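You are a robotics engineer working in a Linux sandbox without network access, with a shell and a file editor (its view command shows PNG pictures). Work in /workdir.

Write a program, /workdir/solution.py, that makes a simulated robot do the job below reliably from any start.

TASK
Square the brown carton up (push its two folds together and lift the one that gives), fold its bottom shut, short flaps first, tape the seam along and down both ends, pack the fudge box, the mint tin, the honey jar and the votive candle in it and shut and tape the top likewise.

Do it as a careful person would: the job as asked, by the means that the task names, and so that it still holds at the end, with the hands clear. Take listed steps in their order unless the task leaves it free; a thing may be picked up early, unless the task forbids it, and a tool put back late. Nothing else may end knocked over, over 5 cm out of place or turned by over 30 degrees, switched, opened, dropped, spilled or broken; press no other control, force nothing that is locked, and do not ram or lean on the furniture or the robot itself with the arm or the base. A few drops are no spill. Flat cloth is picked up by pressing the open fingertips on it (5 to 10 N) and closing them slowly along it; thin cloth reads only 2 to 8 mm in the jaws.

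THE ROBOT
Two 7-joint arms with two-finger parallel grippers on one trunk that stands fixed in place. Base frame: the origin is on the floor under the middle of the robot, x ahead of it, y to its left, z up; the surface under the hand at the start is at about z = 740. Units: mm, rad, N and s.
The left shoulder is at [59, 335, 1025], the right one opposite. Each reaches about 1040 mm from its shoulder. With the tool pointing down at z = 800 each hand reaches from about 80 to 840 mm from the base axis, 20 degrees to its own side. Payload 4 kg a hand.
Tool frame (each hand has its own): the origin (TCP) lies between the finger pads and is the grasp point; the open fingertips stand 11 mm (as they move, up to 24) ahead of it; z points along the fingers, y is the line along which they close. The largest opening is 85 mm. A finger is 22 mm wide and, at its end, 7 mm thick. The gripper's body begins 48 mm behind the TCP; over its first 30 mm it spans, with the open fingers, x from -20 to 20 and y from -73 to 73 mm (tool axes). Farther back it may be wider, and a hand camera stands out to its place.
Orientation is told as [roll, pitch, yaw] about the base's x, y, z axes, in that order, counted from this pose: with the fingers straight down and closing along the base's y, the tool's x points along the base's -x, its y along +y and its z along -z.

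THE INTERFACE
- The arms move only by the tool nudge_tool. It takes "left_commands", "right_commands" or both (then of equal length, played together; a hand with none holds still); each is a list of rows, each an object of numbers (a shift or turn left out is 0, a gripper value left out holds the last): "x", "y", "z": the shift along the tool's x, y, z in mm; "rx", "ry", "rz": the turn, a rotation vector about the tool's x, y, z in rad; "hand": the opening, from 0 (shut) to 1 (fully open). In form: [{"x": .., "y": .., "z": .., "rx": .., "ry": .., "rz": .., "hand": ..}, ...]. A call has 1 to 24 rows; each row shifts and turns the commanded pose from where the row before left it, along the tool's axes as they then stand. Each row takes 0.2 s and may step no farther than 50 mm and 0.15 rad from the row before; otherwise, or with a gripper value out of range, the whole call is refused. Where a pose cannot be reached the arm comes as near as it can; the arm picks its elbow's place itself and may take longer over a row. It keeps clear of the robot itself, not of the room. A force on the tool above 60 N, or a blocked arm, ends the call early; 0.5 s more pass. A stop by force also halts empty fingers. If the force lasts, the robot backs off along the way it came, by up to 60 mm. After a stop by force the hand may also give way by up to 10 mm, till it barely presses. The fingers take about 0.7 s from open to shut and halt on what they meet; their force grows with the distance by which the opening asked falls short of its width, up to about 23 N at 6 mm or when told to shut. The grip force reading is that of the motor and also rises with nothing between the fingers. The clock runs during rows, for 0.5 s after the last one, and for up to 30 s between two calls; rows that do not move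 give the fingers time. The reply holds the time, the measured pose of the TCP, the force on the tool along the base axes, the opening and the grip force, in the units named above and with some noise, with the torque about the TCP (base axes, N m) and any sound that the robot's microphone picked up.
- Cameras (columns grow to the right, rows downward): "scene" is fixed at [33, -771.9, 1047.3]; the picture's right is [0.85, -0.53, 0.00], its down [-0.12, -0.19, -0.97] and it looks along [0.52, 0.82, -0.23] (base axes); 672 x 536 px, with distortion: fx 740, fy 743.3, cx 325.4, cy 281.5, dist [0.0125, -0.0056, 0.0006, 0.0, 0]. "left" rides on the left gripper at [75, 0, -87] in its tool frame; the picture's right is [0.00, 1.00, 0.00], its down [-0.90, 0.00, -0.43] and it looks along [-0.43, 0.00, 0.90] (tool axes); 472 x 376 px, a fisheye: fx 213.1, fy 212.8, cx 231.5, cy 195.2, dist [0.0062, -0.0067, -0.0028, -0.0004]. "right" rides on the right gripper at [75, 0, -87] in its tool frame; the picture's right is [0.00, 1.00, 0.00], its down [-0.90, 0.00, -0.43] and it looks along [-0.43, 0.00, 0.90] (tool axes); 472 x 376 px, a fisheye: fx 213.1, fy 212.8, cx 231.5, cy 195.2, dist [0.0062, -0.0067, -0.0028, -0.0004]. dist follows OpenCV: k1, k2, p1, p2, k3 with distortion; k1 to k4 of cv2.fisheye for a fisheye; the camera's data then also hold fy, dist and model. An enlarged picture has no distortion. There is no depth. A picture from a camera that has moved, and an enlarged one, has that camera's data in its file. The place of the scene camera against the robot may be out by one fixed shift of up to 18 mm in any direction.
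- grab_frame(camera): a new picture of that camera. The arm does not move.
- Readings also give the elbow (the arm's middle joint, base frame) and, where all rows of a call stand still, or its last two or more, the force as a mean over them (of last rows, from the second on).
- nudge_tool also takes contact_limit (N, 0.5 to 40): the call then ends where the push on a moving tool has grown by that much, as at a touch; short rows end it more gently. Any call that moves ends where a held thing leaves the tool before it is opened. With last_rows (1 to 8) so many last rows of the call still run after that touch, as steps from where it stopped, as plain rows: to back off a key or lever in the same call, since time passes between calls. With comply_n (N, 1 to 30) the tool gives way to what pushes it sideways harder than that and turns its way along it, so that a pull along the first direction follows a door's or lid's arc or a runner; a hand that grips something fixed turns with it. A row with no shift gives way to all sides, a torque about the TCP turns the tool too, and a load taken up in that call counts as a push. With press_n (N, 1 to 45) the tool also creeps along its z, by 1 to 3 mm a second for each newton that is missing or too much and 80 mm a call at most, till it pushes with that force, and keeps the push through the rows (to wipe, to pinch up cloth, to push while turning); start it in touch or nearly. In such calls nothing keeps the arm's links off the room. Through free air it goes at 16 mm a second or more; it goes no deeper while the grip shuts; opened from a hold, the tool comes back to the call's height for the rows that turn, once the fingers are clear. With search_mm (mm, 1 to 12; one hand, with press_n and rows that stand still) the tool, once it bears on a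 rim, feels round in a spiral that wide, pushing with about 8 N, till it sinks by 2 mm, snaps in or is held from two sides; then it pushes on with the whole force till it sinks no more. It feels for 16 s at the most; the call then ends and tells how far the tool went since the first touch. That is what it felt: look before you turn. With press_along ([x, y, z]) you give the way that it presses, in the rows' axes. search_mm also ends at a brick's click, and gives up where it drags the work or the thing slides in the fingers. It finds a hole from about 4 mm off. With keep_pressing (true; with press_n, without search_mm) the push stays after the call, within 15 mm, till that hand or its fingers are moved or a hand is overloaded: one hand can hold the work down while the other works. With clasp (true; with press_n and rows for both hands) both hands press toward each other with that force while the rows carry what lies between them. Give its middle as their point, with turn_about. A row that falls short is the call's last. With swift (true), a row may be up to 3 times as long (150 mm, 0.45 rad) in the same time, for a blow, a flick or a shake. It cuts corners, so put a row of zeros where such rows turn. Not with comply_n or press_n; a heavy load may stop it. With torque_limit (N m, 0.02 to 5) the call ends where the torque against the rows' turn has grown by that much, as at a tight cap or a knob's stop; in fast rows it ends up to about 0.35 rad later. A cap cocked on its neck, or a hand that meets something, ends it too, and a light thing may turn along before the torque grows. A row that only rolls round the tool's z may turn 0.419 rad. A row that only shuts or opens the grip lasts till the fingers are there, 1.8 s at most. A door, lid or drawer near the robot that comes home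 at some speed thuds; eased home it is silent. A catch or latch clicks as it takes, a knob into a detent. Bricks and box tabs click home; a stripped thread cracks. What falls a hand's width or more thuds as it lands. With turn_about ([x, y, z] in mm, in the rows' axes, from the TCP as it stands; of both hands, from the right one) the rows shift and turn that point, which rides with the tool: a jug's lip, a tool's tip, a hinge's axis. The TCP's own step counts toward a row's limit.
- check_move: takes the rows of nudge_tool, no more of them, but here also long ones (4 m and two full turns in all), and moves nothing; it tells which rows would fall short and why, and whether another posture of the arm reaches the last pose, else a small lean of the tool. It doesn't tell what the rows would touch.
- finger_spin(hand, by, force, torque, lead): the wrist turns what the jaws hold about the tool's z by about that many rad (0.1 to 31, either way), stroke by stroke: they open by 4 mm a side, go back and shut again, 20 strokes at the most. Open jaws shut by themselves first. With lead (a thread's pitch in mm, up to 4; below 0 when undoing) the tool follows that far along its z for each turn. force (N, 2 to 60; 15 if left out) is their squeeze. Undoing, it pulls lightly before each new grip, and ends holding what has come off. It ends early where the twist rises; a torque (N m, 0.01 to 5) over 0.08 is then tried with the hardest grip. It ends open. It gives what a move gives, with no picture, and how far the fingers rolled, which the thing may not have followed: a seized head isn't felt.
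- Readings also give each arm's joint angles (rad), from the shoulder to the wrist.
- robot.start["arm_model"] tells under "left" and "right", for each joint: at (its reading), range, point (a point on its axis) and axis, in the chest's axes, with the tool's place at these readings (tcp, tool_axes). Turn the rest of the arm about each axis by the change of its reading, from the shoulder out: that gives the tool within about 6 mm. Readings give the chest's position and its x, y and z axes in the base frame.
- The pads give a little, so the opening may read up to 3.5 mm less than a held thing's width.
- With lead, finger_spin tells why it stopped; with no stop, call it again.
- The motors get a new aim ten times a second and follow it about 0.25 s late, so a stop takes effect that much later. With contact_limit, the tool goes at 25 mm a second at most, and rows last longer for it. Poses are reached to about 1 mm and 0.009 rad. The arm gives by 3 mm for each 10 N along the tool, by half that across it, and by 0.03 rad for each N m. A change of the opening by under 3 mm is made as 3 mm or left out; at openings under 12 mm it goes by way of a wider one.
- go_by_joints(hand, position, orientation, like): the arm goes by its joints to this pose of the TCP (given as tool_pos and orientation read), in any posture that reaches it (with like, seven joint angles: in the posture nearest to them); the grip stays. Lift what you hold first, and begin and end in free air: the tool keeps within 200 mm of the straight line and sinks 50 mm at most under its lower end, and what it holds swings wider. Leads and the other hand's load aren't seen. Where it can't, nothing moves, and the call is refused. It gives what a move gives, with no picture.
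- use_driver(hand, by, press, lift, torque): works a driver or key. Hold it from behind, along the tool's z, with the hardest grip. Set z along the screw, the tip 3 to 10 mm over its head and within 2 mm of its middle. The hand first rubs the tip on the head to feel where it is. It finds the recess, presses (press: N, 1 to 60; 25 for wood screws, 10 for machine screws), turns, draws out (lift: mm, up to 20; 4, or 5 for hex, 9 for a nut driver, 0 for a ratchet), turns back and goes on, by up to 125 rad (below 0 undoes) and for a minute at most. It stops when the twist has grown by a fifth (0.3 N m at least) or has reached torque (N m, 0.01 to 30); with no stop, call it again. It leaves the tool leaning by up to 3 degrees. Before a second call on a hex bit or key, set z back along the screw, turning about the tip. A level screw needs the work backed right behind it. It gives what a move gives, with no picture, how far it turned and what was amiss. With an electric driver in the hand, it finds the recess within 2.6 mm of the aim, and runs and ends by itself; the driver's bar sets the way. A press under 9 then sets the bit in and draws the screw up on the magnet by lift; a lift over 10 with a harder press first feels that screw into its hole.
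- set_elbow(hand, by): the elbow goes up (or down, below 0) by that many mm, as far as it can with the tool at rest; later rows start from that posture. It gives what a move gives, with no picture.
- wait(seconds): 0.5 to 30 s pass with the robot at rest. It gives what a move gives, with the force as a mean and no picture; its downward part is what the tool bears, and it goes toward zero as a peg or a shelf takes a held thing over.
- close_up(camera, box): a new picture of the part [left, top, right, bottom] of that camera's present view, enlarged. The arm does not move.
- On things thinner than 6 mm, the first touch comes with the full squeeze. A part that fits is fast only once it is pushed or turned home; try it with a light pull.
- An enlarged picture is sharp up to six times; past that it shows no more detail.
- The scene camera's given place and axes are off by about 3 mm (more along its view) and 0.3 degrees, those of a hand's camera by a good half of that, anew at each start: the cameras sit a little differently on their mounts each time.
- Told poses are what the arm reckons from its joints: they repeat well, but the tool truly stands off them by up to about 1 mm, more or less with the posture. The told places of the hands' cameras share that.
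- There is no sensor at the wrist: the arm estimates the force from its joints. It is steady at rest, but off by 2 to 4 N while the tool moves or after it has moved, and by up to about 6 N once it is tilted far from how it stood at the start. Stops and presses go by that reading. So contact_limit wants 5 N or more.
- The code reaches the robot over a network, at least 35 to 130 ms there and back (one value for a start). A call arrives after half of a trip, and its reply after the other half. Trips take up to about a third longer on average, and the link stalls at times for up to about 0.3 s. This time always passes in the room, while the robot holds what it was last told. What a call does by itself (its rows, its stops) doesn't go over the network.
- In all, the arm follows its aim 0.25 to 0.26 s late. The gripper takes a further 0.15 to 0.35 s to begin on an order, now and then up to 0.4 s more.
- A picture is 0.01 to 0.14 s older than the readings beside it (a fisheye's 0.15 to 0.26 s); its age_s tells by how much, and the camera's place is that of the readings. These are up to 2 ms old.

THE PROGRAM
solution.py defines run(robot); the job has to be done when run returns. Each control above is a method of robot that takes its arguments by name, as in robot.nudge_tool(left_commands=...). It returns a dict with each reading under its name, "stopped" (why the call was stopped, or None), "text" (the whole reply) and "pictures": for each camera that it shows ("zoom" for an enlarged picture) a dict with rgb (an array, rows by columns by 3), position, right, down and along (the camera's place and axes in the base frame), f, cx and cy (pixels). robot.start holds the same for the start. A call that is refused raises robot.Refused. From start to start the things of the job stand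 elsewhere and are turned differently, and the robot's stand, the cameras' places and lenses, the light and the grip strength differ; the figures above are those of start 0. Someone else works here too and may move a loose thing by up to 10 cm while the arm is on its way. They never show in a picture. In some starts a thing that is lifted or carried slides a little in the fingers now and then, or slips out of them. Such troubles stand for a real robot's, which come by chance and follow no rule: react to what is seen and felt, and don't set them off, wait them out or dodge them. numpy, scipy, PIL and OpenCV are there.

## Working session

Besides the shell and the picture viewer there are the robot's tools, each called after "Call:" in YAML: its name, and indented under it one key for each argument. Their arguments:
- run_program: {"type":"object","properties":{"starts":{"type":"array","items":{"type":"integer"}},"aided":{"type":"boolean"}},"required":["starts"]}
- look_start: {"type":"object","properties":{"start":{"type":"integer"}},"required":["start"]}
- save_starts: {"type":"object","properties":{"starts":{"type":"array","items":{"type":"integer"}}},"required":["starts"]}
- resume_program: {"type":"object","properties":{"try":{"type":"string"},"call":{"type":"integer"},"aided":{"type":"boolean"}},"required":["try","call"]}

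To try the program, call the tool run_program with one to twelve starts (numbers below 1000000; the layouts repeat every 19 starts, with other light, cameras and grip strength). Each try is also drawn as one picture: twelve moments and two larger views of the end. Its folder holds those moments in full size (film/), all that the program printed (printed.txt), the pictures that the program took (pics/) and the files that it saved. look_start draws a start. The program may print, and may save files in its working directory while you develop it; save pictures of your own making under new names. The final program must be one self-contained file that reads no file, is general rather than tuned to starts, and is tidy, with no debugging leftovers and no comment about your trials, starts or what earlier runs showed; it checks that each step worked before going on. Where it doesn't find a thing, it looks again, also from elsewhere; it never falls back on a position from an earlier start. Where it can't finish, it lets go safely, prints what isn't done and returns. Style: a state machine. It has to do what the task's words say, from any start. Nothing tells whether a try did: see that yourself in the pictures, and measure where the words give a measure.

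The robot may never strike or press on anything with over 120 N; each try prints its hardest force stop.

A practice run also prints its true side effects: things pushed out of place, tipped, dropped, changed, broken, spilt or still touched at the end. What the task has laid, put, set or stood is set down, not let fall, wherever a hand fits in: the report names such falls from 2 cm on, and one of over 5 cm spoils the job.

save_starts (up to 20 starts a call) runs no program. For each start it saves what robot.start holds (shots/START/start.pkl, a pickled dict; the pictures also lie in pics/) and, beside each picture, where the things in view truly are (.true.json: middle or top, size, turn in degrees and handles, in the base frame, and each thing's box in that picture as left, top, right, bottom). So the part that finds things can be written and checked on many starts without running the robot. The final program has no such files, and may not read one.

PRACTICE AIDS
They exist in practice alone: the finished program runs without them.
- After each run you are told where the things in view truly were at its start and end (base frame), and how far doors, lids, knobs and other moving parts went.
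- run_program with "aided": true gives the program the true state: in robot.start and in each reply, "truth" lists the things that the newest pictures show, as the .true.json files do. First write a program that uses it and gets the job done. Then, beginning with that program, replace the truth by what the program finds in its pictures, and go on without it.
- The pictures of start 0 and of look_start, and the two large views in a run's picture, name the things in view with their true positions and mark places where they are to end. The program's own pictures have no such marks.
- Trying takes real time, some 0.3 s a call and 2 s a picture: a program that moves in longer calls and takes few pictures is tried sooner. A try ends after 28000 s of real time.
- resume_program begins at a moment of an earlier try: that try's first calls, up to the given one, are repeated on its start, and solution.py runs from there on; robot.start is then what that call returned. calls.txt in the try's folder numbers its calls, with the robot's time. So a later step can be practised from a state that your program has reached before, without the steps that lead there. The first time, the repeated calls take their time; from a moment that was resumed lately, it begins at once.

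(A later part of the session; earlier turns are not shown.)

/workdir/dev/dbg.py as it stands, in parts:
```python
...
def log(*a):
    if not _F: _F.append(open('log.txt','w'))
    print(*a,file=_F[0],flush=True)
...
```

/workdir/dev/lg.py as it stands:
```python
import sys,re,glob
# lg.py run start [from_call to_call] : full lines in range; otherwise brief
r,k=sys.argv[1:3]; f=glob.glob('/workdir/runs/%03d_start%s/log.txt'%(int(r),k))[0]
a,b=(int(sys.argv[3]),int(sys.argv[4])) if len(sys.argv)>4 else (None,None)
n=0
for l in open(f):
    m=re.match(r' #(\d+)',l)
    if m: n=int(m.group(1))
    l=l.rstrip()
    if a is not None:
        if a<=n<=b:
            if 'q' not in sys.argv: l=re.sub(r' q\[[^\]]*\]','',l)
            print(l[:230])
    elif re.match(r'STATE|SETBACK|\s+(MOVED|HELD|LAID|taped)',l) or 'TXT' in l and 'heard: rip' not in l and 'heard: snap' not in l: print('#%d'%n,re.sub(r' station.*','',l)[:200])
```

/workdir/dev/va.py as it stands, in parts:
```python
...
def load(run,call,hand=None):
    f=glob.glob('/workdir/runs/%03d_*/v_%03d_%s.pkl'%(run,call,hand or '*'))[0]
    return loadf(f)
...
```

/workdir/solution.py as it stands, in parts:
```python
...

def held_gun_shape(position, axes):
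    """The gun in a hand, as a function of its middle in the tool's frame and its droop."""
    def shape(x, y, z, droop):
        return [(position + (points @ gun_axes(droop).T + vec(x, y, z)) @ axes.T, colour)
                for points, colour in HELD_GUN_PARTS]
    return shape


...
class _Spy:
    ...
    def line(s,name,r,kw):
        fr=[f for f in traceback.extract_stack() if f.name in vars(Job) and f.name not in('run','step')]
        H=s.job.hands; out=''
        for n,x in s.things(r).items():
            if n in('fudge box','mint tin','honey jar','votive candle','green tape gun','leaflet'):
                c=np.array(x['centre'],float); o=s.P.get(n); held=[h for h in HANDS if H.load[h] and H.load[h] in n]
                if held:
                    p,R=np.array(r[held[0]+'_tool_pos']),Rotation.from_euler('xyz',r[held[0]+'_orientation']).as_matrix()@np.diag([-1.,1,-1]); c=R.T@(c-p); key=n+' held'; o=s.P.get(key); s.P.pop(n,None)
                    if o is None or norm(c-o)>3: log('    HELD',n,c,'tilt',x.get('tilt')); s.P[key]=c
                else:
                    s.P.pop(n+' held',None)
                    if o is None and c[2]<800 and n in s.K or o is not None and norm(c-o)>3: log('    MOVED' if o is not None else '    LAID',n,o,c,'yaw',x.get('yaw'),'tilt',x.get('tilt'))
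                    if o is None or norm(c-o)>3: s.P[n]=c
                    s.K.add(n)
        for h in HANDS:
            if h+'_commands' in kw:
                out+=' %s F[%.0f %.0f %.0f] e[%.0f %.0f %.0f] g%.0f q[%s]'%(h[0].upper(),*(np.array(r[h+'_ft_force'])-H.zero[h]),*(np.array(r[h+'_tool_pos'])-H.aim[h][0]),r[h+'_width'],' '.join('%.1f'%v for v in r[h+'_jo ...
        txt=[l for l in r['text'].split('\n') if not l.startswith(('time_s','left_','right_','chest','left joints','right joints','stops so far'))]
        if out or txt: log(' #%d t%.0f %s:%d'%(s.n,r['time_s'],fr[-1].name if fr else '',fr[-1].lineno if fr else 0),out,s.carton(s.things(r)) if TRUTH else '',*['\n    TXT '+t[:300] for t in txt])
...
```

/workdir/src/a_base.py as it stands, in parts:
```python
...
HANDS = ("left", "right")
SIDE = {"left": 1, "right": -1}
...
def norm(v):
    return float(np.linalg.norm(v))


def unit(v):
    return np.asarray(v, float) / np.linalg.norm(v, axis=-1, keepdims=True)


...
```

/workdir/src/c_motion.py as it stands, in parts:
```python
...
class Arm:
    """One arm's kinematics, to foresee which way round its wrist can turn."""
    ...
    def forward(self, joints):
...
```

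View /workdir/runs/049_start14/film.png

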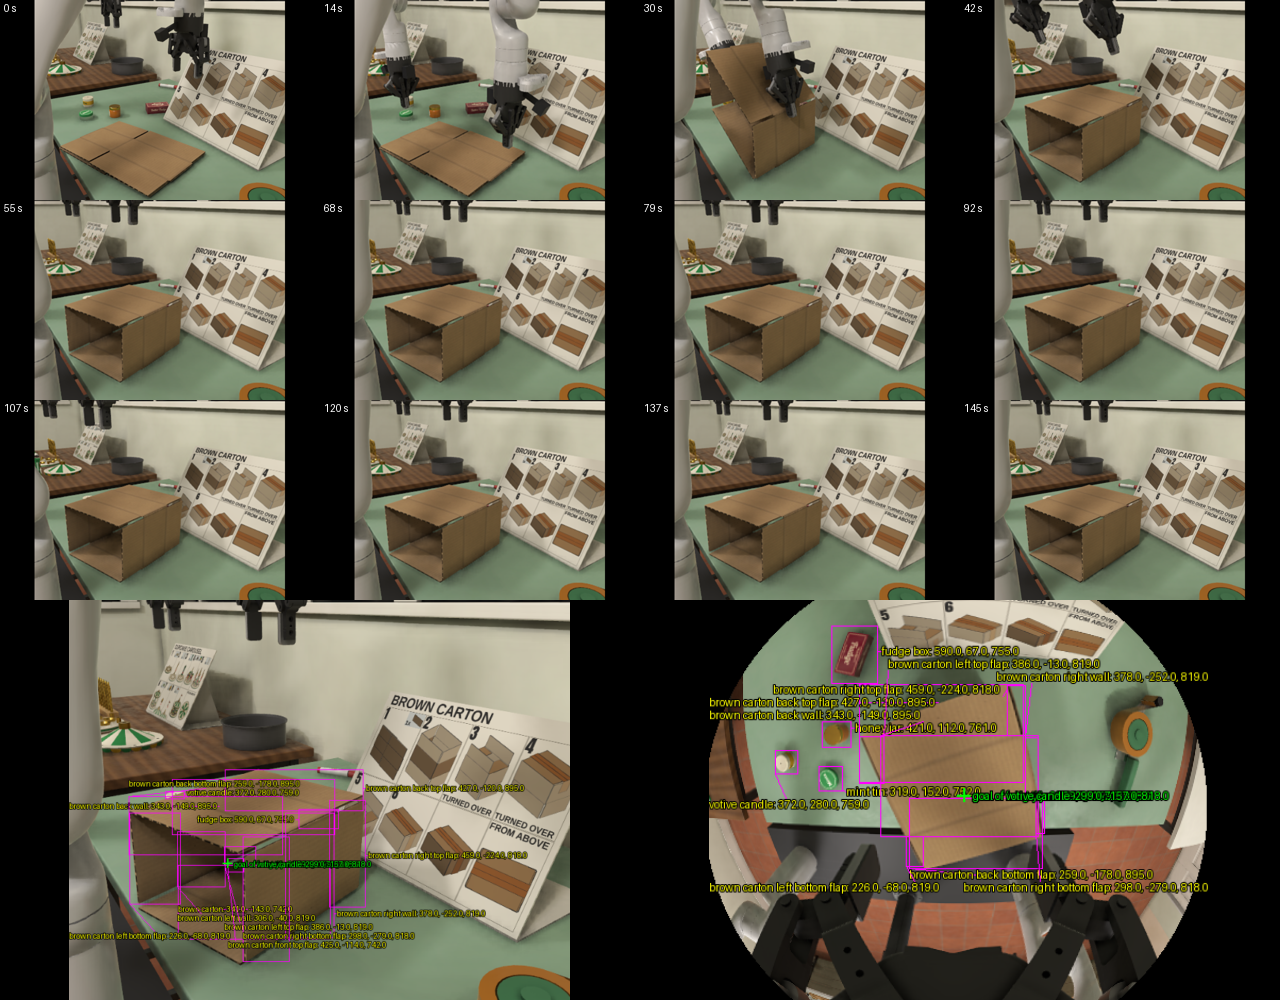

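```bash
cd /workdir/dev; cat > sw.py <<'EOF'
import re,glob,pickle,sys
exec(''.join(open('/workdir/src/%s.py'%f).read() for f in('a_base','b_vision','c_motion')))
np.set_printoptions(precision=2,suppress=True,linewidth=200)
S={k:pickle.load(open('/workdir/shots/%d/start.pkl'%k,'rb')) for k in range(19)}
if __name__=='__main__':
    for k in range(19):
        print(k,[np.round(Arm(S[k],h).shoulder).tolist() for h in HANDS],end='; ')
    a=Arm(S[0],'right'); print(); print(a.points,a.tcp, np.linalg.norm(np.diff(a.points,axis=0),axis=1))
    from collections import defaultdict
    D=defaultdict(list)
    for f in glob.glob('/workdir/runs/04[89]*/log.txt'):
        k=int(f.split('start')[1].split('/')[0]); A={h:Arm(S[k],h) for h in HANDS}
        for l in open(f):
            m=re.match(r' #\d+ t\d+ (\w+):',l)
            for H,q in re.findall(r'([LR]) F.*?q\[([^\]]*)\]',l):
                h={'L':'left','R':'right'}[H]; q=np.array(q.split(),float); tcp,tool,P,ax=A[h].forward(q)
                s,e,w=P[1],P[3],P[5]; u=unit(w-s); up=unit(Z-u*u[2]); out=np.cross(Z,u)*SIDE[h]; out=unit(out)
                D[m.group(1),H].append(math.degrees(math.atan2((e-s)@out,(e-s)@up)))
    for k,v in D.items(): print(k,np.round(np.percentile(v,[0,25,50,75,100])))
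EOF
python3 sw.py
```

```text
0 [[59.0, 335.0, 1025.0], [58.0, -335.0, 1025.0]]; 1 [[57.0, 334.0, 1025.0], [60.0, -335.0, 1025.0]]; 2 [[62.0, 335.0, 1025.0], [61.0, -335.0, 1025.0]]; 3 [[59.0, 335.0, 1025.0], [58.0, -335.0, 1025.0]]; 4 [[63.0, 334.0, 1025.0], [60.0, -336.0, 1025.0]]; 5 [[63.0, 335.0, 1025.0], [60.0, -335.0, 1025.0]]; 6 [[59.0, 335.0, 1025.0], [59.0, -335.0, 1025.0]]; 7 [[59.0, 335.0, 1025.0], [58.0, -335.0, 1025.0]]; 8 [[58.0, 335.0, 1025.0], [60.0, -335.0, 1025.0]]; 9 [[60.0, 335.0, 1025.0], [62.0, -335.0, 1025.0]]; 10 [[56.0, 334.0, 1025.0], [61.0, -335.0, 1025.0]]; 11 [[61.0, 335.0, 1025.0], [61.0, -335.0, 1025.0]]; 12 [[60.0, 335.0, 1025.0], [58.0, -335.0, 1025.0]]; 13 [[62.0, 335.0, 1025.0], [63.0, -335.0, 1025.0]]; 14 [[59.0, 335.0, 1025.0], [58.0, -335.0, 1025.0]]; 15 [[61.0, 335.0, 1025.0], [63.0, -334.0, 1025.0]]; 16 [[61.0, 335.0, 1025.0], [63.0, -335.0, 1025.0]]; 17 [[60.0, 335.0, 1025.0], [57.0, -334.0, 1025.0]]; 18 [[61.0, 335.0, 1025.0], [56.0, -333.0, 1025.0]]; 
[[  59.93 -329.98  896.4 ]
 [  57.93 -334.98 1024.8 ]
 [ 161.95 -383.04 1201.4 ]
 [ 264.97 -420.59 1381.  ]
 [ 419.31 -282.33 1357.7 ]
 [ 499.29 -214.2  1344.3 ]
 [ 499.49 -213.9  1176.9 ]] [ 499.69 -213.7  1034.8 ] [128.51 210.52 210.43 208.52 105.91 167.4 ]
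('survey', 'L') [-9. -3. -0.  0.  8.]
('survey', 'R') [-9. -0. -0.  4. 15.]
('square_up', 'L') [-29.  -7.   1.   9.  26.]
('square_up', 'R') [-43. -19.  -2.   3.  20.]
('locate', 'L') [-4.  3. 11. 14. 84.]
('locate', 'R') [-38.   1.   5.  11.  44.]
('carry', 'L') [ 0.  7. 11. 33. 39.]
('carry', 'R') [-28.  -6.   1.   6.  23.]
('squeeze', 'L') [ 1.  9. 28. 85. 97.]
('squeeze', 'R') [-25.   1.  12.  34. 100.]
('stand_up', 'L') [ 1. 21. 27. 56. 95.]
('stand_up', 'R') [-9.  1.  7. 20. 37.]
('fold_short', 'L') [-3.  4. 16. 23. 38.]
('fold_short', 'R') [-54.   6.   8.  10.  26.]
('fold_long', 'L') [16. 20. 38. 47. 68.]
('fold_long', 'R') [-44.  -3.   2.   8. 127.]
('take_gun', 'L') [-1.  3. 10. 24. 48.]
('take_gun', 'R') [-44.   4.  12.  25.  68.]
('tip_gun', 'R') [ 5. 10. 12. 21. 67.]
('tip_gun', 'L') [14. 18. 38. 49. 60.]
('measure_gun', 'L') [ 1. 24. 28. 35. 51.]
('measure_gun', 'R') [-7. -5. -1. 68. 85.]
('lay_tape', 'L') [20. 26. 54. 60. 98.]
('lay_tape', 'R') [-149.  -23.    4.   60.  114.]
('return_gun', 'R') [-55.  15.  25.  35.  81.]
('check_tape', 'L') [ 7. 10. 14. 26. 69.]
('check_tape', 'R') [ 4.  9. 13. 63. 64.]
('turn_over', 'L') [ 20.  49.  66.  94. 110.]
('turn_over', 'R') [ -9.   1.  23.  41. 107.]
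('pick', 'R') [-1. 15. 35. 43. 61.]
('pick', 'L') [16. 32. 38. 50. 91.]
('pack', 'L') [15. 25. 48. 53. 68.]
('rise', 'L') [-15.   1.  19.  33.  54.]
('rise', 'R') [-11.  -0.   7.  66. 105.]
('put_back', 'L') [10. 17. 22. 35. 37.]
('pack', 'R') [ 1.  8. 29. 37. 61.]
('finish', 'L') [22. 26. 30. 50. 69.]
('finish', 'R') [ 9. 38. 67. 68. 69.]
```

```bash
cd /workdir/dev; python3 - <<'EOF'
from sw import *
np.set_printoptions(precision=0,suppress=True)
for f in sorted(glob.glob('/workdir/runs/04[89]*/log.txt')):
    k=int(f.split('start')[1].split('/')[0]); A={h:Arm(S[k],h) for h in HANDS}; best={}
    for l in open(f):
        m=re.match(r' #(\d+) t\d+ (\w+):(\d+)',l)
        for H,q in re.findall(r'([LR]) F.*?q\[([^\]]*)\]',l):
            h={'L':'left','R':'right'}[H]; q=np.array(q.split(),float); tcp,tool,P,ax=A[h].forward(q)
            key=m.group(2)+H
            if P[3][2]<best.get(key,(1000,))[0]: best[key]=(P[3][2],m.group(1),P[3],P[5])
    print(f[14:28],[(n,v[1],v[2],v[3]) for n,v in best.items()].__repr__().replace('array','').replace('.,',',').replace('  ',' '))
EOF
cd ..; python3 dev/lg.py 49 2 84 104 q | grep -E "^ #.*t[0-9]+ [a-z]|TXT" | sed -E 's/ (bb|fb|lb|rb|bt|ft|lt|rt|rw)=-?[0-9]+//g; s/lay_tape://; s/ t90//' | tr -s ' '
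```

```text
048_start0/log [('turn_overR', '188', ([ 193, -707, 895.]), ([ 495, -629, 932.])), ('squeezeR', '187', ([ 198, -717, 935.]), ([ 488, -598, 953.])), ('turn_overL', '188', ([384, 565, 895.]), ([401, 251, 908.])), ('fold_longR', '308', ([ 335, -635, 934.]), ([ 379, -391, 1127.]))]
048_start3/log [('stand_upL', '31', ([394, 570, 935.]), ([364, 260, 893.])), ('squeezeL', '35', ([416, 536, 935.]), ([356, 230, 893.])), ('lay_tapeR', '114', ([-111, -675, 855.]), ([ 161, -584, 982.]))]
048_start6/log [('stand_upL', '20', ([359, 596, 895.]), ([341, 282, 909.])), ('squeezeL', '24', ([384, 564, 895.]), ([335, 254, 909.]))]
048_start8/log []
049_start1/log []
049_start10/lo [('stand_upL', '31', ([359, 596, 894.]), ([369, 281, 896.])), ('squeezeL', '35', ([384, 565, 894.]), ([363, 251, 896.])), ('turn_overL', '128', ([384, 565, 895.]), ([401, 251, 908.]))]
049_start13/lo [('turn_overL', '128', ([410, 491, 855.]), ([388, 188, 935.])), ('squeezeL', '127', ([449, 462, 935.]), ([379, 157, 959.]))]
049_start14/lo []
049_start2/log [('lay_tapeR', '98', ([ 25, 78, 926.]), ([ 177, 142, 1194.]))]
049_start3/log [('stand_upL', '31', ([394, 570, 935.]), ([364, 260, 893.])), ('squeezeL', '35', ([416, 536, 935.]), ([364, 227, 917.])), ('turn_overL', '125', ([393, 571, 935.]), ([410, 257, 933.]))]
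049_start5/log [('lay_tapeR', '102', ([-18, 79, 966.]), ([ 200, 168, 1175.])), ('squeezeL', '128', ([441, 503, 977.]), ([427, 190, 952.])), ('turn_overL', '130', ([410, 491, 856.]), ([447, 184, 912.]))]
049_start9/log []
 #85 pic left C(441 -278 866) y6
 #86 t176 1188 L F[-3 -0 -2] e[0 -1 -0] g75 q[0.8 0.8 -0.5 0.8 0.2 1.3 0.4] R F[0 -0 2] e[1 -1 0] g22 q[-1.6 1.0 -0.9 1.4 -0.4 1.2 0.8] C(441 -278 866) y6
 #87 t181 1191 L F[1 1 13] e[0 -0 11] g26 q[0.7 0.9 -0.4 1.0 0.2 1.0 0.4] C(442 -277 866) y6
 #88 t182 1195 R F[-1 -1 -0] e[-0 -1 1] g22 q[-1.6 1.0 -0.9 1.5 -0.5 1.2 0.9] C(442 -277 866) y6
 #89 t183 1196 R F[0 -8 0] e[-1 -5 0] g22 q[-1.6 1.0 -0.9 1.6 -0.5 1.1 0.9] C(442 -277 866) y6
 TXT heard: rip
 #90 t185 1198 R F[1 -8 -2] e[-1 -4 -0] g22 q[-1.7 0.9 -0.9 1.5 -0.5 1.2 0.8] C(442 -277 866) y6
 TXT heard: rip
 #91 t189 1202 R F[1 0 3] e[-1 0 1] g22 q[-1.9 0.3 -1.2 1.8 -0.7 1.0 1.0] C(442 -277 866) y6
 TXT heard: rip
 #92 t190 1204 R F[1 0 8] e[-1 0 3] g22 q[-1.9 0.3 -1.2 1.8 -0.7 1.0 1.0] C(442 -277 866) y6
 #93 t192 1205 R F[1 -2 6] e[-3 1 3] g22 q[-2.4 -0.0 -1.4 1.9 -1.0 1.2 1.3] C(442 -277 866) y6
 TXT heard: rip
 #94 t195 1206 L F[2 -1 0] e[0 1 1] g0 q[0.3 1.3 -1.0 0.6 -0.1 1.4 1.6] C(442 -277 866) y6
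 #95 t197 1207 L F[-1 3 14] e[0 1 11] g0 q[0.3 1.3 -1.0 0.6 -0.1 1.4 1.6] C(442 -277 866) y6
 #96 t202 1208 R F[0 -0 6] e[-2 1 1] g22 q[-1.6 -1.2 -0.5 1.9 -1.2 1.7 0.9] C(442 -276 866) y6
 TXT heard: rip, rip, rip, rip
 #97 t205 1209 R F[1 -1 -0] e[-1 0 -2] g22 q[-1.5 -1.7 -0.5 1.5 -1.1 1.7 0.6] C(442 -277 866) y6
 #98 t207 1211 R F[0 7 0] e[-1 3 -1] g22 q[-1.5 -1.8 -0.5 1.6 -1.1 1.7 0.6] C(442 -278 866) y6
 TXT heard: rip
 #99 t209 1213 R F[1 6 -0] e[-1 3 -1] g22 q[-1.5 -1.8 -0.5 1.6 -1.1 1.7 0.6] C(443 -279 866) y6
 TXT heard: rip
 #100 t211 1215 R F[1 2 -3] e[-0 1 -1] g22 q[-1.5 -1.6 -0.5 1.9 -1.2 1.7 0.7] C(443 -279 866) y6
 #101 t213 1218 R F[1 -1 -2] e[-0 1 -1] g22 q[-1.5 -1.5 -0.5 1.7 -1.2 1.7 0.6] C(443 -279 866) y6
 #102 t214 1218 R F[-1 2 -2] e[-1 1 -1] g22 q[-1.5 -1.4 -0.5 1.9 -1.3 1.7 0.7] C(443 -279 866) y6
 #103 t215 1218 R F[-0 2 -0] e[-0 1 -1] g22 q[-1.6 -1.2 -0.5 2.0 -1.3 1.7 0.8] C(443 -279 866) y6
 #104 t220 1219 R F[1 1 -2] e[-0 2 -1] g22 q[-1.9 -0.2 -0.8 1.6 -0.9 1.5 1.1] C(443 -279 866) y6
 TXT heard: snap
```

```bash
cd /workdir; for f in runs/04[89]*/log.txt; do echo -n "$f: "; grep -B1 "snap" $f | grep -oE "lay_tape:[0-9]+" | tr '\n' ' '; echo; done; sed -n 1215,1219p runs/049_start2/solution.py; for k in 2 3 5 9 10 13; do echo "== $k"; grep -E "HELD green|held_gun|LAID green|MOVED" runs/049_start$k/log.txt | grep -v "tilt [89][0-9]" | sed -E 's/ d \[.*//; s/green tape gun//; s/held_gun_shape//; s/None//' | tr -s ' ' | tr '\n' ';' | cut -c1-1100; echo; done
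```

```text
runs/048_start0/log.txt: lay_tape:1192 lay_tape:1199 lay_tape:1199 lay_tape:1197 lay_tape:1203 
runs/048_start3/log.txt: 
runs/048_start6/log.txt: 
runs/048_start8/log.txt: 
runs/049_start1/log.txt: 
runs/049_start10/log.txt: lay_tape:1215 lay_tape:1215 
runs/049_start13/log.txt: lay_tape:1219 
runs/049_start14/log.txt: 
runs/049_start2/log.txt: lay_tape:1219 
runs/049_start3/log.txt: lay_tape:1215 
runs/049_start5/log.txt: lay_tape:1215 lay_tape:1213 lay_tape:1215 
runs/049_start9/log.txt: lay_tape:1219 
        roll([(120, -50, -46), (126, -50, -36), (134, -50, -26)], step=10, spin=0.08)
        for row in ((170, -30, -26), (180, -20, -12), (190, 0, 0)):
            if not hands.heard("snap"):
                roll([row], step=15, spin=0.08)
        roll([(170, -30, -26), (170, 60, -10), (-100, 120, 10)])
== 2
 HELD [-66.7 16.6 8. ] tilt 2; HELD [-55.4 16.4 58.8] tilt 47; fit [-56.1 16.1 62.7 45.7] s0.67;

== 3
 HELD [-66.6 15.6 7.3] tilt 1; HELD [-53.8 17.2 60.1] tilt 48; fit [-55.9 17.4 61.6 47.1] s0.69; HELD [-66.5 16. 10. ] tilt 0; LAID [ 556. -505. 769.] yaw 4.0 tilt 0;

== 5
 HELD [-55.9 16.6 57.3] tilt 46; fit [-55.7 17.1 61.1 45.7] s0.68; HELD [-66.5 16.5 8.2] tilt 0; LAID [ 457. -635. 769.] yaw 6.0 tilt 0; MOVED mint tin [ 444. -319. 760.] [ 448. -319. 760.] yaw -92.0 tilt 0; MOVED honey jar [ 487. -229. 768.] [ 490. -228. 767.] yaw -9.0 tilt 6; MOVED votive candle [ 486. -273. 769.] [ 487. -273. 766.] yaw 54.0 tilt 2; MOVED honey jar [ 490. -228. 767.] [ 490. -224. 766.] yaw -7.0 tilt 6; MOVED votive candle [ 487. -273. 766.] [ 486. -270. 766.] yaw 55.0 tilt 3; HELD [-57.7 17.1 55.7] tilt 45; fit [-57.3 16.8 61.5 45.1] s0.69; MOVED mint tin [ 448. -319. 760.] [ 449. -316. 760.] yaw -90.0 tilt 0; HELD [-67.9 17.3 8. ] tilt 0; LAID [ 458. -635. 769.]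 yaw 7.0 tilt 0;

== 9
 HELD [-66.5 16.5 7.1] tilt 1; HELD [-56.6 17.3 58.2] tilt 47; fit [-60.7 19. 58.8 45.3] s0.68; HELD [-67.8 16.8 8.6] tilt 1; LAID [ 527. -408. 769.] yaw 25.0 tilt 0;

== 10
 HELD [-67.4 16.7 38.3] tilt 18; HELD [-50.8 16.5 67.9] tilt 46; fit [-53.3 16.5 69.1 45.4] s0.74; HELD [-74.4 17. 17. ] tilt 1; LAID [ 580. -411. 769.] yaw -5.0 tilt 0; MOVED mint tin [ 440. -259. 760.] [ 443. -258. 760.] yaw -158.0 tilt 0; MOVED honey jar [ 481. -169. 768.] [ 486. -169. 767.] yaw -36.0 tilt 6; MOVED mint tin [ 443. -258. 760.] [ 446. -259. 760.] yaw -157.0 tilt 0; MOVED honey jar [ 486. -169. 767.] [ 490. -169. 767.] yaw -35.0 tilt 6; MOVED mint tin [ 446. -259. 760.] [ 449. -258. 760.] yaw -156.0 tilt 0; HELD [-70.4 17.3 7.5] tilt 1; HELD [-59. 17.4 61.1] tilt 47; fit [-60.6 17.5 63.9 45.9] s0.70; LAID [ 526. -646. 769.] yaw 77.0 tilt 0; HELD [-69.5 17.6 8.9] tilt 1; LAID [ 580. -406. 769.] yaw -3.0 tilt 0; MOVED [ 580. -406. 769.] [ 579. -403. 769.] yaw -2.0 tilt 0; HELD [-70. 17.3 6.6] tilt 1; HELD [-58.9 17.1 60.9] tilt 47; fit [-60.9 17. 63.1 46. ] s0.71; MOVED fudge box [ 411. -177. 761.] [ 411. -181. 761.] yaw -88.0 tilt 3; HELD [-74.8 17.6 9.4] tilt 0; LAID [ 583. -402. 769.] yaw -2.0 tilt 0;

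== 13
 MOVED [ 430. -526. 769.] [ 433. -534. 769.] yaw 23.0 tilt 0; HELD [-65.9 17.2 7.7] tilt 1; HELD [-55.3 17.6 58.7] tilt 48; fit [-54.7 16.6 62.9 46.4] s0.68; HELD [-71.8 17.3 10.2] tilt 0; LAID [ 439. -530. 769.] yaw 24.0 tilt 0;
```

```bash
cd /workdir; wc -l src/*.py; cat src/a_base.py
```

```text
  283 src/a_base.py
  257 src/b_vision.py
  202 src/c_motion.py
  617 src/d_job.py
 1359 total
"""Square up a flat carton, tape its bottom, pack four goods into it and tape its top.

Lengths are in mm, angles in degrees and forces in N. A waypoint is (position, orientation)
or (position, orientation, opening). The job is the state machine in class Job.
"""
import math
import re
from collections import Counter, namedtuple

import cv2
import numpy as np
from scipy.spatial import ConvexHull
from scipy.spatial.transform import Rotation

X, Y, Z = np.eye(3)
HANDS = ("left", "right")
SIDE = {"left": 1, "right": -1}
TABLE = 740.0
FULL_OPENING = 85.0
CAMERA_OUT, CAMERA_BACK = 75.0, 87.0
WRIST_BACK, WRIST_REACH = 309.0, 705.0

BOARD = 3.5
FLAP = 75.0
HALF_LENGTH, HALF_WIDTH, HALF_TUBE = 113.5, 78.5, 125.5
FLAT_HALF_LENGTH, FLAT_THICKNESS = 185.0, 10.0
TOP = {"bottom": TABLE + 180.0, "top": TABLE + 106.0}

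GUN_LEVEL = TABLE + 29.0
GUN_GRIP = np.array([-70.0, -17.0, 7.0])
GUN_ROLL = np.array([35.0, 7.5, 0.0])
GUN_ROLLER = np.array([141.0, -50.0, 0.0])
GUN_HANG = (-59.0, 17.5, 60.5, 45.4)

# The slot is (across, along) in the carton; tilt and lean keep the hand clear of the walls.
Good = namedtuple("Good", "name length width height slot tilt lean")
GOODS = (
    Good("fudge box", 92.0, 50.0, 30.0, (-27.0, 14.0), -15.0, 0.0),
    Good("mint tin", None, 52.0, 25.0, (0.0, -66.0), 0.0, 14.0),
    Good("honey jar", None, 44.0, 42.0, (32.0, 26.0), 17.0, 0.0),
    Good("votive candle", None, 44.0, 39.0, (32.0, -26.0), 17.0, 0.0),
)

# A colour is a stretch in (log R/G, log G/B) relative to the table's, a radius about it,
# and a range of log brightness.
COLOURS = {
    "table": ((0.0, 0.0), (0.02, 0.02), 0.10, (-1.6, 1.0)),
    "card": ((0.36, 0.12), (0.54, 0.55), 0.14, (-2.0, 1.0)),
    "tape": ((0.54, 0.58), (0.64, 0.90), 0.20, (-1.6, 1.0)),
    "handle": ((-0.28, 0.15), (-0.42, 0.24), 0.16, (-1.6, 0.3)),
    "rubber": ((0.15, -0.20), (0.20, -0.05), 0.25, (-4.0, -0.8)),
    "paper": ((0.16, -0.16), (0.22, -0.07), 0.12, (-0.4, 1.0)),
    "fudge box": ((0.45, -0.10), (1.30, -0.18), 0.18, (-2.0, 0.5)),
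    "mint tin": ((-0.25, 0.27), (-1.20, 0.58), 0.22, (-1.4, 0.6)),
    "honey jar": ((0.36, 0.65), (0.44, 1.00), 0.20, (-1.4, 0.6)),
    "votive candle": ((0.17, -0.14), (0.23, -0.03), 0.12, (-0.1, 1.0)),
}


class Setback(Exception):
    """A step did not work; resume names the state that may put it right."""

    def __init__(self, why, resume=None):
        super().__init__(why)
        self.resume = resume


# ---------------------------------------------------------------- geometry

def vec(*values):
    return np.array(values, float)


def norm(v):
    return float(np.linalg.norm(v))


def unit(v):
    return np.asarray(v, float) / np.linalg.norm(v, axis=-1, keepdims=True)


def sin(degrees):
    return math.sin(math.radians(degrees))


def cos(degrees):
    return math.cos(math.radians(degrees))


def wrap(degrees, period=360.0):
    return (degrees + period / 2) % period - period / 2


def heading(degrees):
    return vec(cos(degrees), sin(degrees), 0)


def turn(axis, degrees):
    return cv2.Rodrigues(unit(axis) * math.radians(degrees))[0]


def frame(z, x):
    """The tool's axes with the fingers along z and the camera towards x."""
    z = unit(z)
    x = unit(x - z * (x @ z))
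    return np.column_stack([x, np.cross(z, x), z])


def finger_length(opening):
    """How far the fingertips stand ahead of the TCP."""
    return math.sqrt(56.8 ** 2 - (37.06 - (FULL_OPENING - opening) / 2) ** 2) - 32.04


def tip_at(point, axes, opening=0.0):
    """The waypoint that has the fingertips at the point."""
    return point - axes[:, 2] * finger_length(opening), axes, opening


def raised(waypoint, height):
    return (waypoint[0] + Z * height, *waypoint[1:])


def lack(value, wanted):
    return np.maximum(0.0, wanted - value)


class Place:
    """A spot on the table, with the axes n (at the yaw) and t (to the left of n)."""

    def __init__(self, x, y, yaw=0.0):
        self.x, self.y, self.yaw = float(x), float(y), float(yaw)
        self.n, self.t = heading(yaw), heading(yaw + 90)
        self.foot = vec(x, y, 0)

    @property
    def values(self):
        return self.x, self.y, self.yaw

    def at(self, n, t, z):
        return self.foot + self.n * n + self.t * t + Z * z

    def world(self, points):
        return self.foot + np.asarray(points, float) @ np.array([self.n, self.t, Z])

    def local(self, points):
        return (points - self.foot) @ np.column_stack([self.n, self.t, Z])

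    def towards(self, other, share):
        return Place(*(a + (b - a) * share for a, b in zip(self.values, other.values)))

    def close_to(self, other, distance, angle):
        return norm(self.foot - other.foot) <= distance and abs(wrap(self.yaw - other.yaw, 180)) <= angle


# ---------------------------------------------------------------- shapes
# A shape is a function of (x, y, yaw, ...) that gives convex parts as (points, colour).

def slab(ns, ts, zs):
    return np.array([(n, t, z) for n in ns for t in ts for z in zs], float)


def block(half_n, half_t, z0, z1):
    return slab((-half_n, half_n), (-half_t, half_t), (z0, z1))


def drum(centre, radius, z0, z1):
    return np.array([centre + heading(a) * radius + Z * z
                     for a in range(0, 360, 10) for z in (z0, z1)])


def flat_shape(x, y, yaw):
    return [(Place(x, y, yaw).world(block(half_n, half_t, TABLE, TABLE + FLAT_THICKNESS)), "card")
            for half_n, half_t in ((HALF_TUBE, FLAT_HALF_LENGTH - 3), (HALF_TUBE - FLAP, FLAT_HALF_LENGTH))]


def tube_shape(x, y, yaw, height):
    return [(Place(x, y, yaw).world(block(HALF_TUBE, HALF_LENGTH, TABLE, TABLE + height)), "card")]


def open_shape(end):
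    """The standing carton with all four upper flaps up."""
    rim = TOP[end] + FLAP - BOARD

    def shape(x, y, yaw, skew=0.0):
        points = np.vstack([block(HALF_WIDTH, HALF_LENGTH, TABLE, TOP[end] - 2 * BOARD),
                            block(HALF_WIDTH, HALF_LENGTH - 6, rim, rim),
                            block(HALF_WIDTH - 6, HALF_LENGTH, rim - BOARD, rim - BOARD)])
        points[:, 1] += points[:, 0] * sin(skew)
        return [(Place(x, y, yaw).world(points), "card")]
    return shape


def roof_shape(end):
    """The standing carton with its short flaps down and its long flaps at two angles."""
    hinge = TOP[end] - BOARD

    def shape(x, y, yaw, far=90.0, near=90.0):
        parts = [block(HALF_WIDTH, HALF_LENGTH, TABLE, hinge - 1)]
        for side, angle in ((1, far), (-1, near)):
            parts.append(np.array([
                (side * (HALF_WIDTH - BOARD - r * sin(angle) + d * cos(angle)), t,
                 hinge + r * cos(angle) + d * sin(angle))
                for r in (0, FLAP) for d in (0, BOARD) for t in (3.5 - HALF_LENGTH, HALF_LENGTH - 3.5)]))
        return [(Place(x, y, yaw).world(part), "card") for part in parts]
    return shape


# A form of the carton: its shape, that shape's further values, and its outline from above.
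Form = namedtuple("Form", "name shape extra half_sizes level")
FLAT = Form("flat", flat_shape, (), (HALF_TUBE, FLAT_HALF_LENGTH), TABLE + FLAT_THICKNESS)
TUBE = Form("squared up", tube_shape, (2 * HALF_WIDTH,), (HALF_TUBE, HALF_LENGTH), TABLE + 2 * HALF_WIDTH)


def open_form(end):
    return Form("open", open_shape(end), (0.0,), (HALF_WIDTH, HALF_LENGTH), TOP[end] + FLAP - BOARD)


def roof_form(end, angle):
    return Form("folded", roof_shape(end), (angle, angle), (HALF_WIDTH, HALF_LENGTH), TOP[end])


def good_shape(good):
    if good.length:
        points = block(good.length / 2, good.width / 2, TABLE, TABLE + good.height)
    else:
        points = drum(0 * X, good.width / 2, TABLE, TABLE + good.height)
    return lambda x, y, yaw=0.0: [(Place(x, y, yaw).world(points), "not table")]


GUN_PARTS = ((drum(GUN_ROLL, 54, -24, 24), "tape"),
             (slab((-153, -22), (-27, -7), (-16, 16)), "handle"),
             (drum(GUN_ROLLER, 12, -27, 27), "rubber"))
HELD_GUN_PARTS = ((np.vstack([GUN_PARTS[0][0], drum(GUN_ROLLER, 12, -24, 24)]), "tape"), GUN_PARTS[1])


def gun_shape(x, y, yaw):
    return [(Place(x, y, yaw).world(points + Z * GUN_LEVEL), colour) for points, colour in GUN_PARTS]


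def gun_axes(droop):
    """The hanging gun's axes in the tool's frame."""
    return np.column_stack([vec(-cos(droop), 0, sin(droop)), Y, vec(-sin(droop), 0, -cos(droop))])


def held_gun_shape(position, axes):
    """The gun in a hand, as a function of its middle in the tool's frame and its droop."""
    def shape(x, y, z, droop):
        return [(position + (points @ gun_axes(droop).T + vec(x, y, z)) @ axes.T, colour)
                for points, colour in HELD_GUN_PARTS]
    return shape


def leaflet_shape(x, y, yaw):
    points = np.vstack([slab((0, 192), (-210, 210), (TABLE,)), slab((136,), (-210, 210), (TABLE + 266,))])
    return [(Place(x, y, yaw).world(points), "paper")]


def hand_balls(opening):
    """Balls (x, y, z, radius) in the tool's frame that hold the hand and its wrist."""
    half, end = opening / 2, finger_length(opening)
    balls = [(0, 0, -90, 45), (0, 0, -140, 45), (0, 0, -200, 48), (0, 0, -260, 50), (0, 0, -309, 55),
             (78, 0, -90, 22), (-42, 0, -110, 22)]
    for s in (1, -1):
        balls += [(0, s * (half + 3), end - 11, 11), (0, s * (half + 6), end - 30, 13),
                  (0, s * (half * 0.6 + 22), -40, 18), (0, s * (41 + half * 0.3), -72, 20),
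                  (60, s * 25, -165, 25)]
    return np.array(balls, float)


class Obstacles:
    """Convex parts to keep a hand clear of."""

    def __init__(self, parts):
        self.faces = [ConvexHull(points).equations for points, _ in parts]

    def distance(self, points):
        return np.min([(points @ f[:, :3].T + f[:, 3]).max(axis=1) for f in self.faces], axis=0)

    def room(self, position, axes, opening=0.0):
        balls = hand_balls(opening)
        return float((self.distance(position + balls[:, :3] @ axes.T) - balls[:, 3]).min())
```

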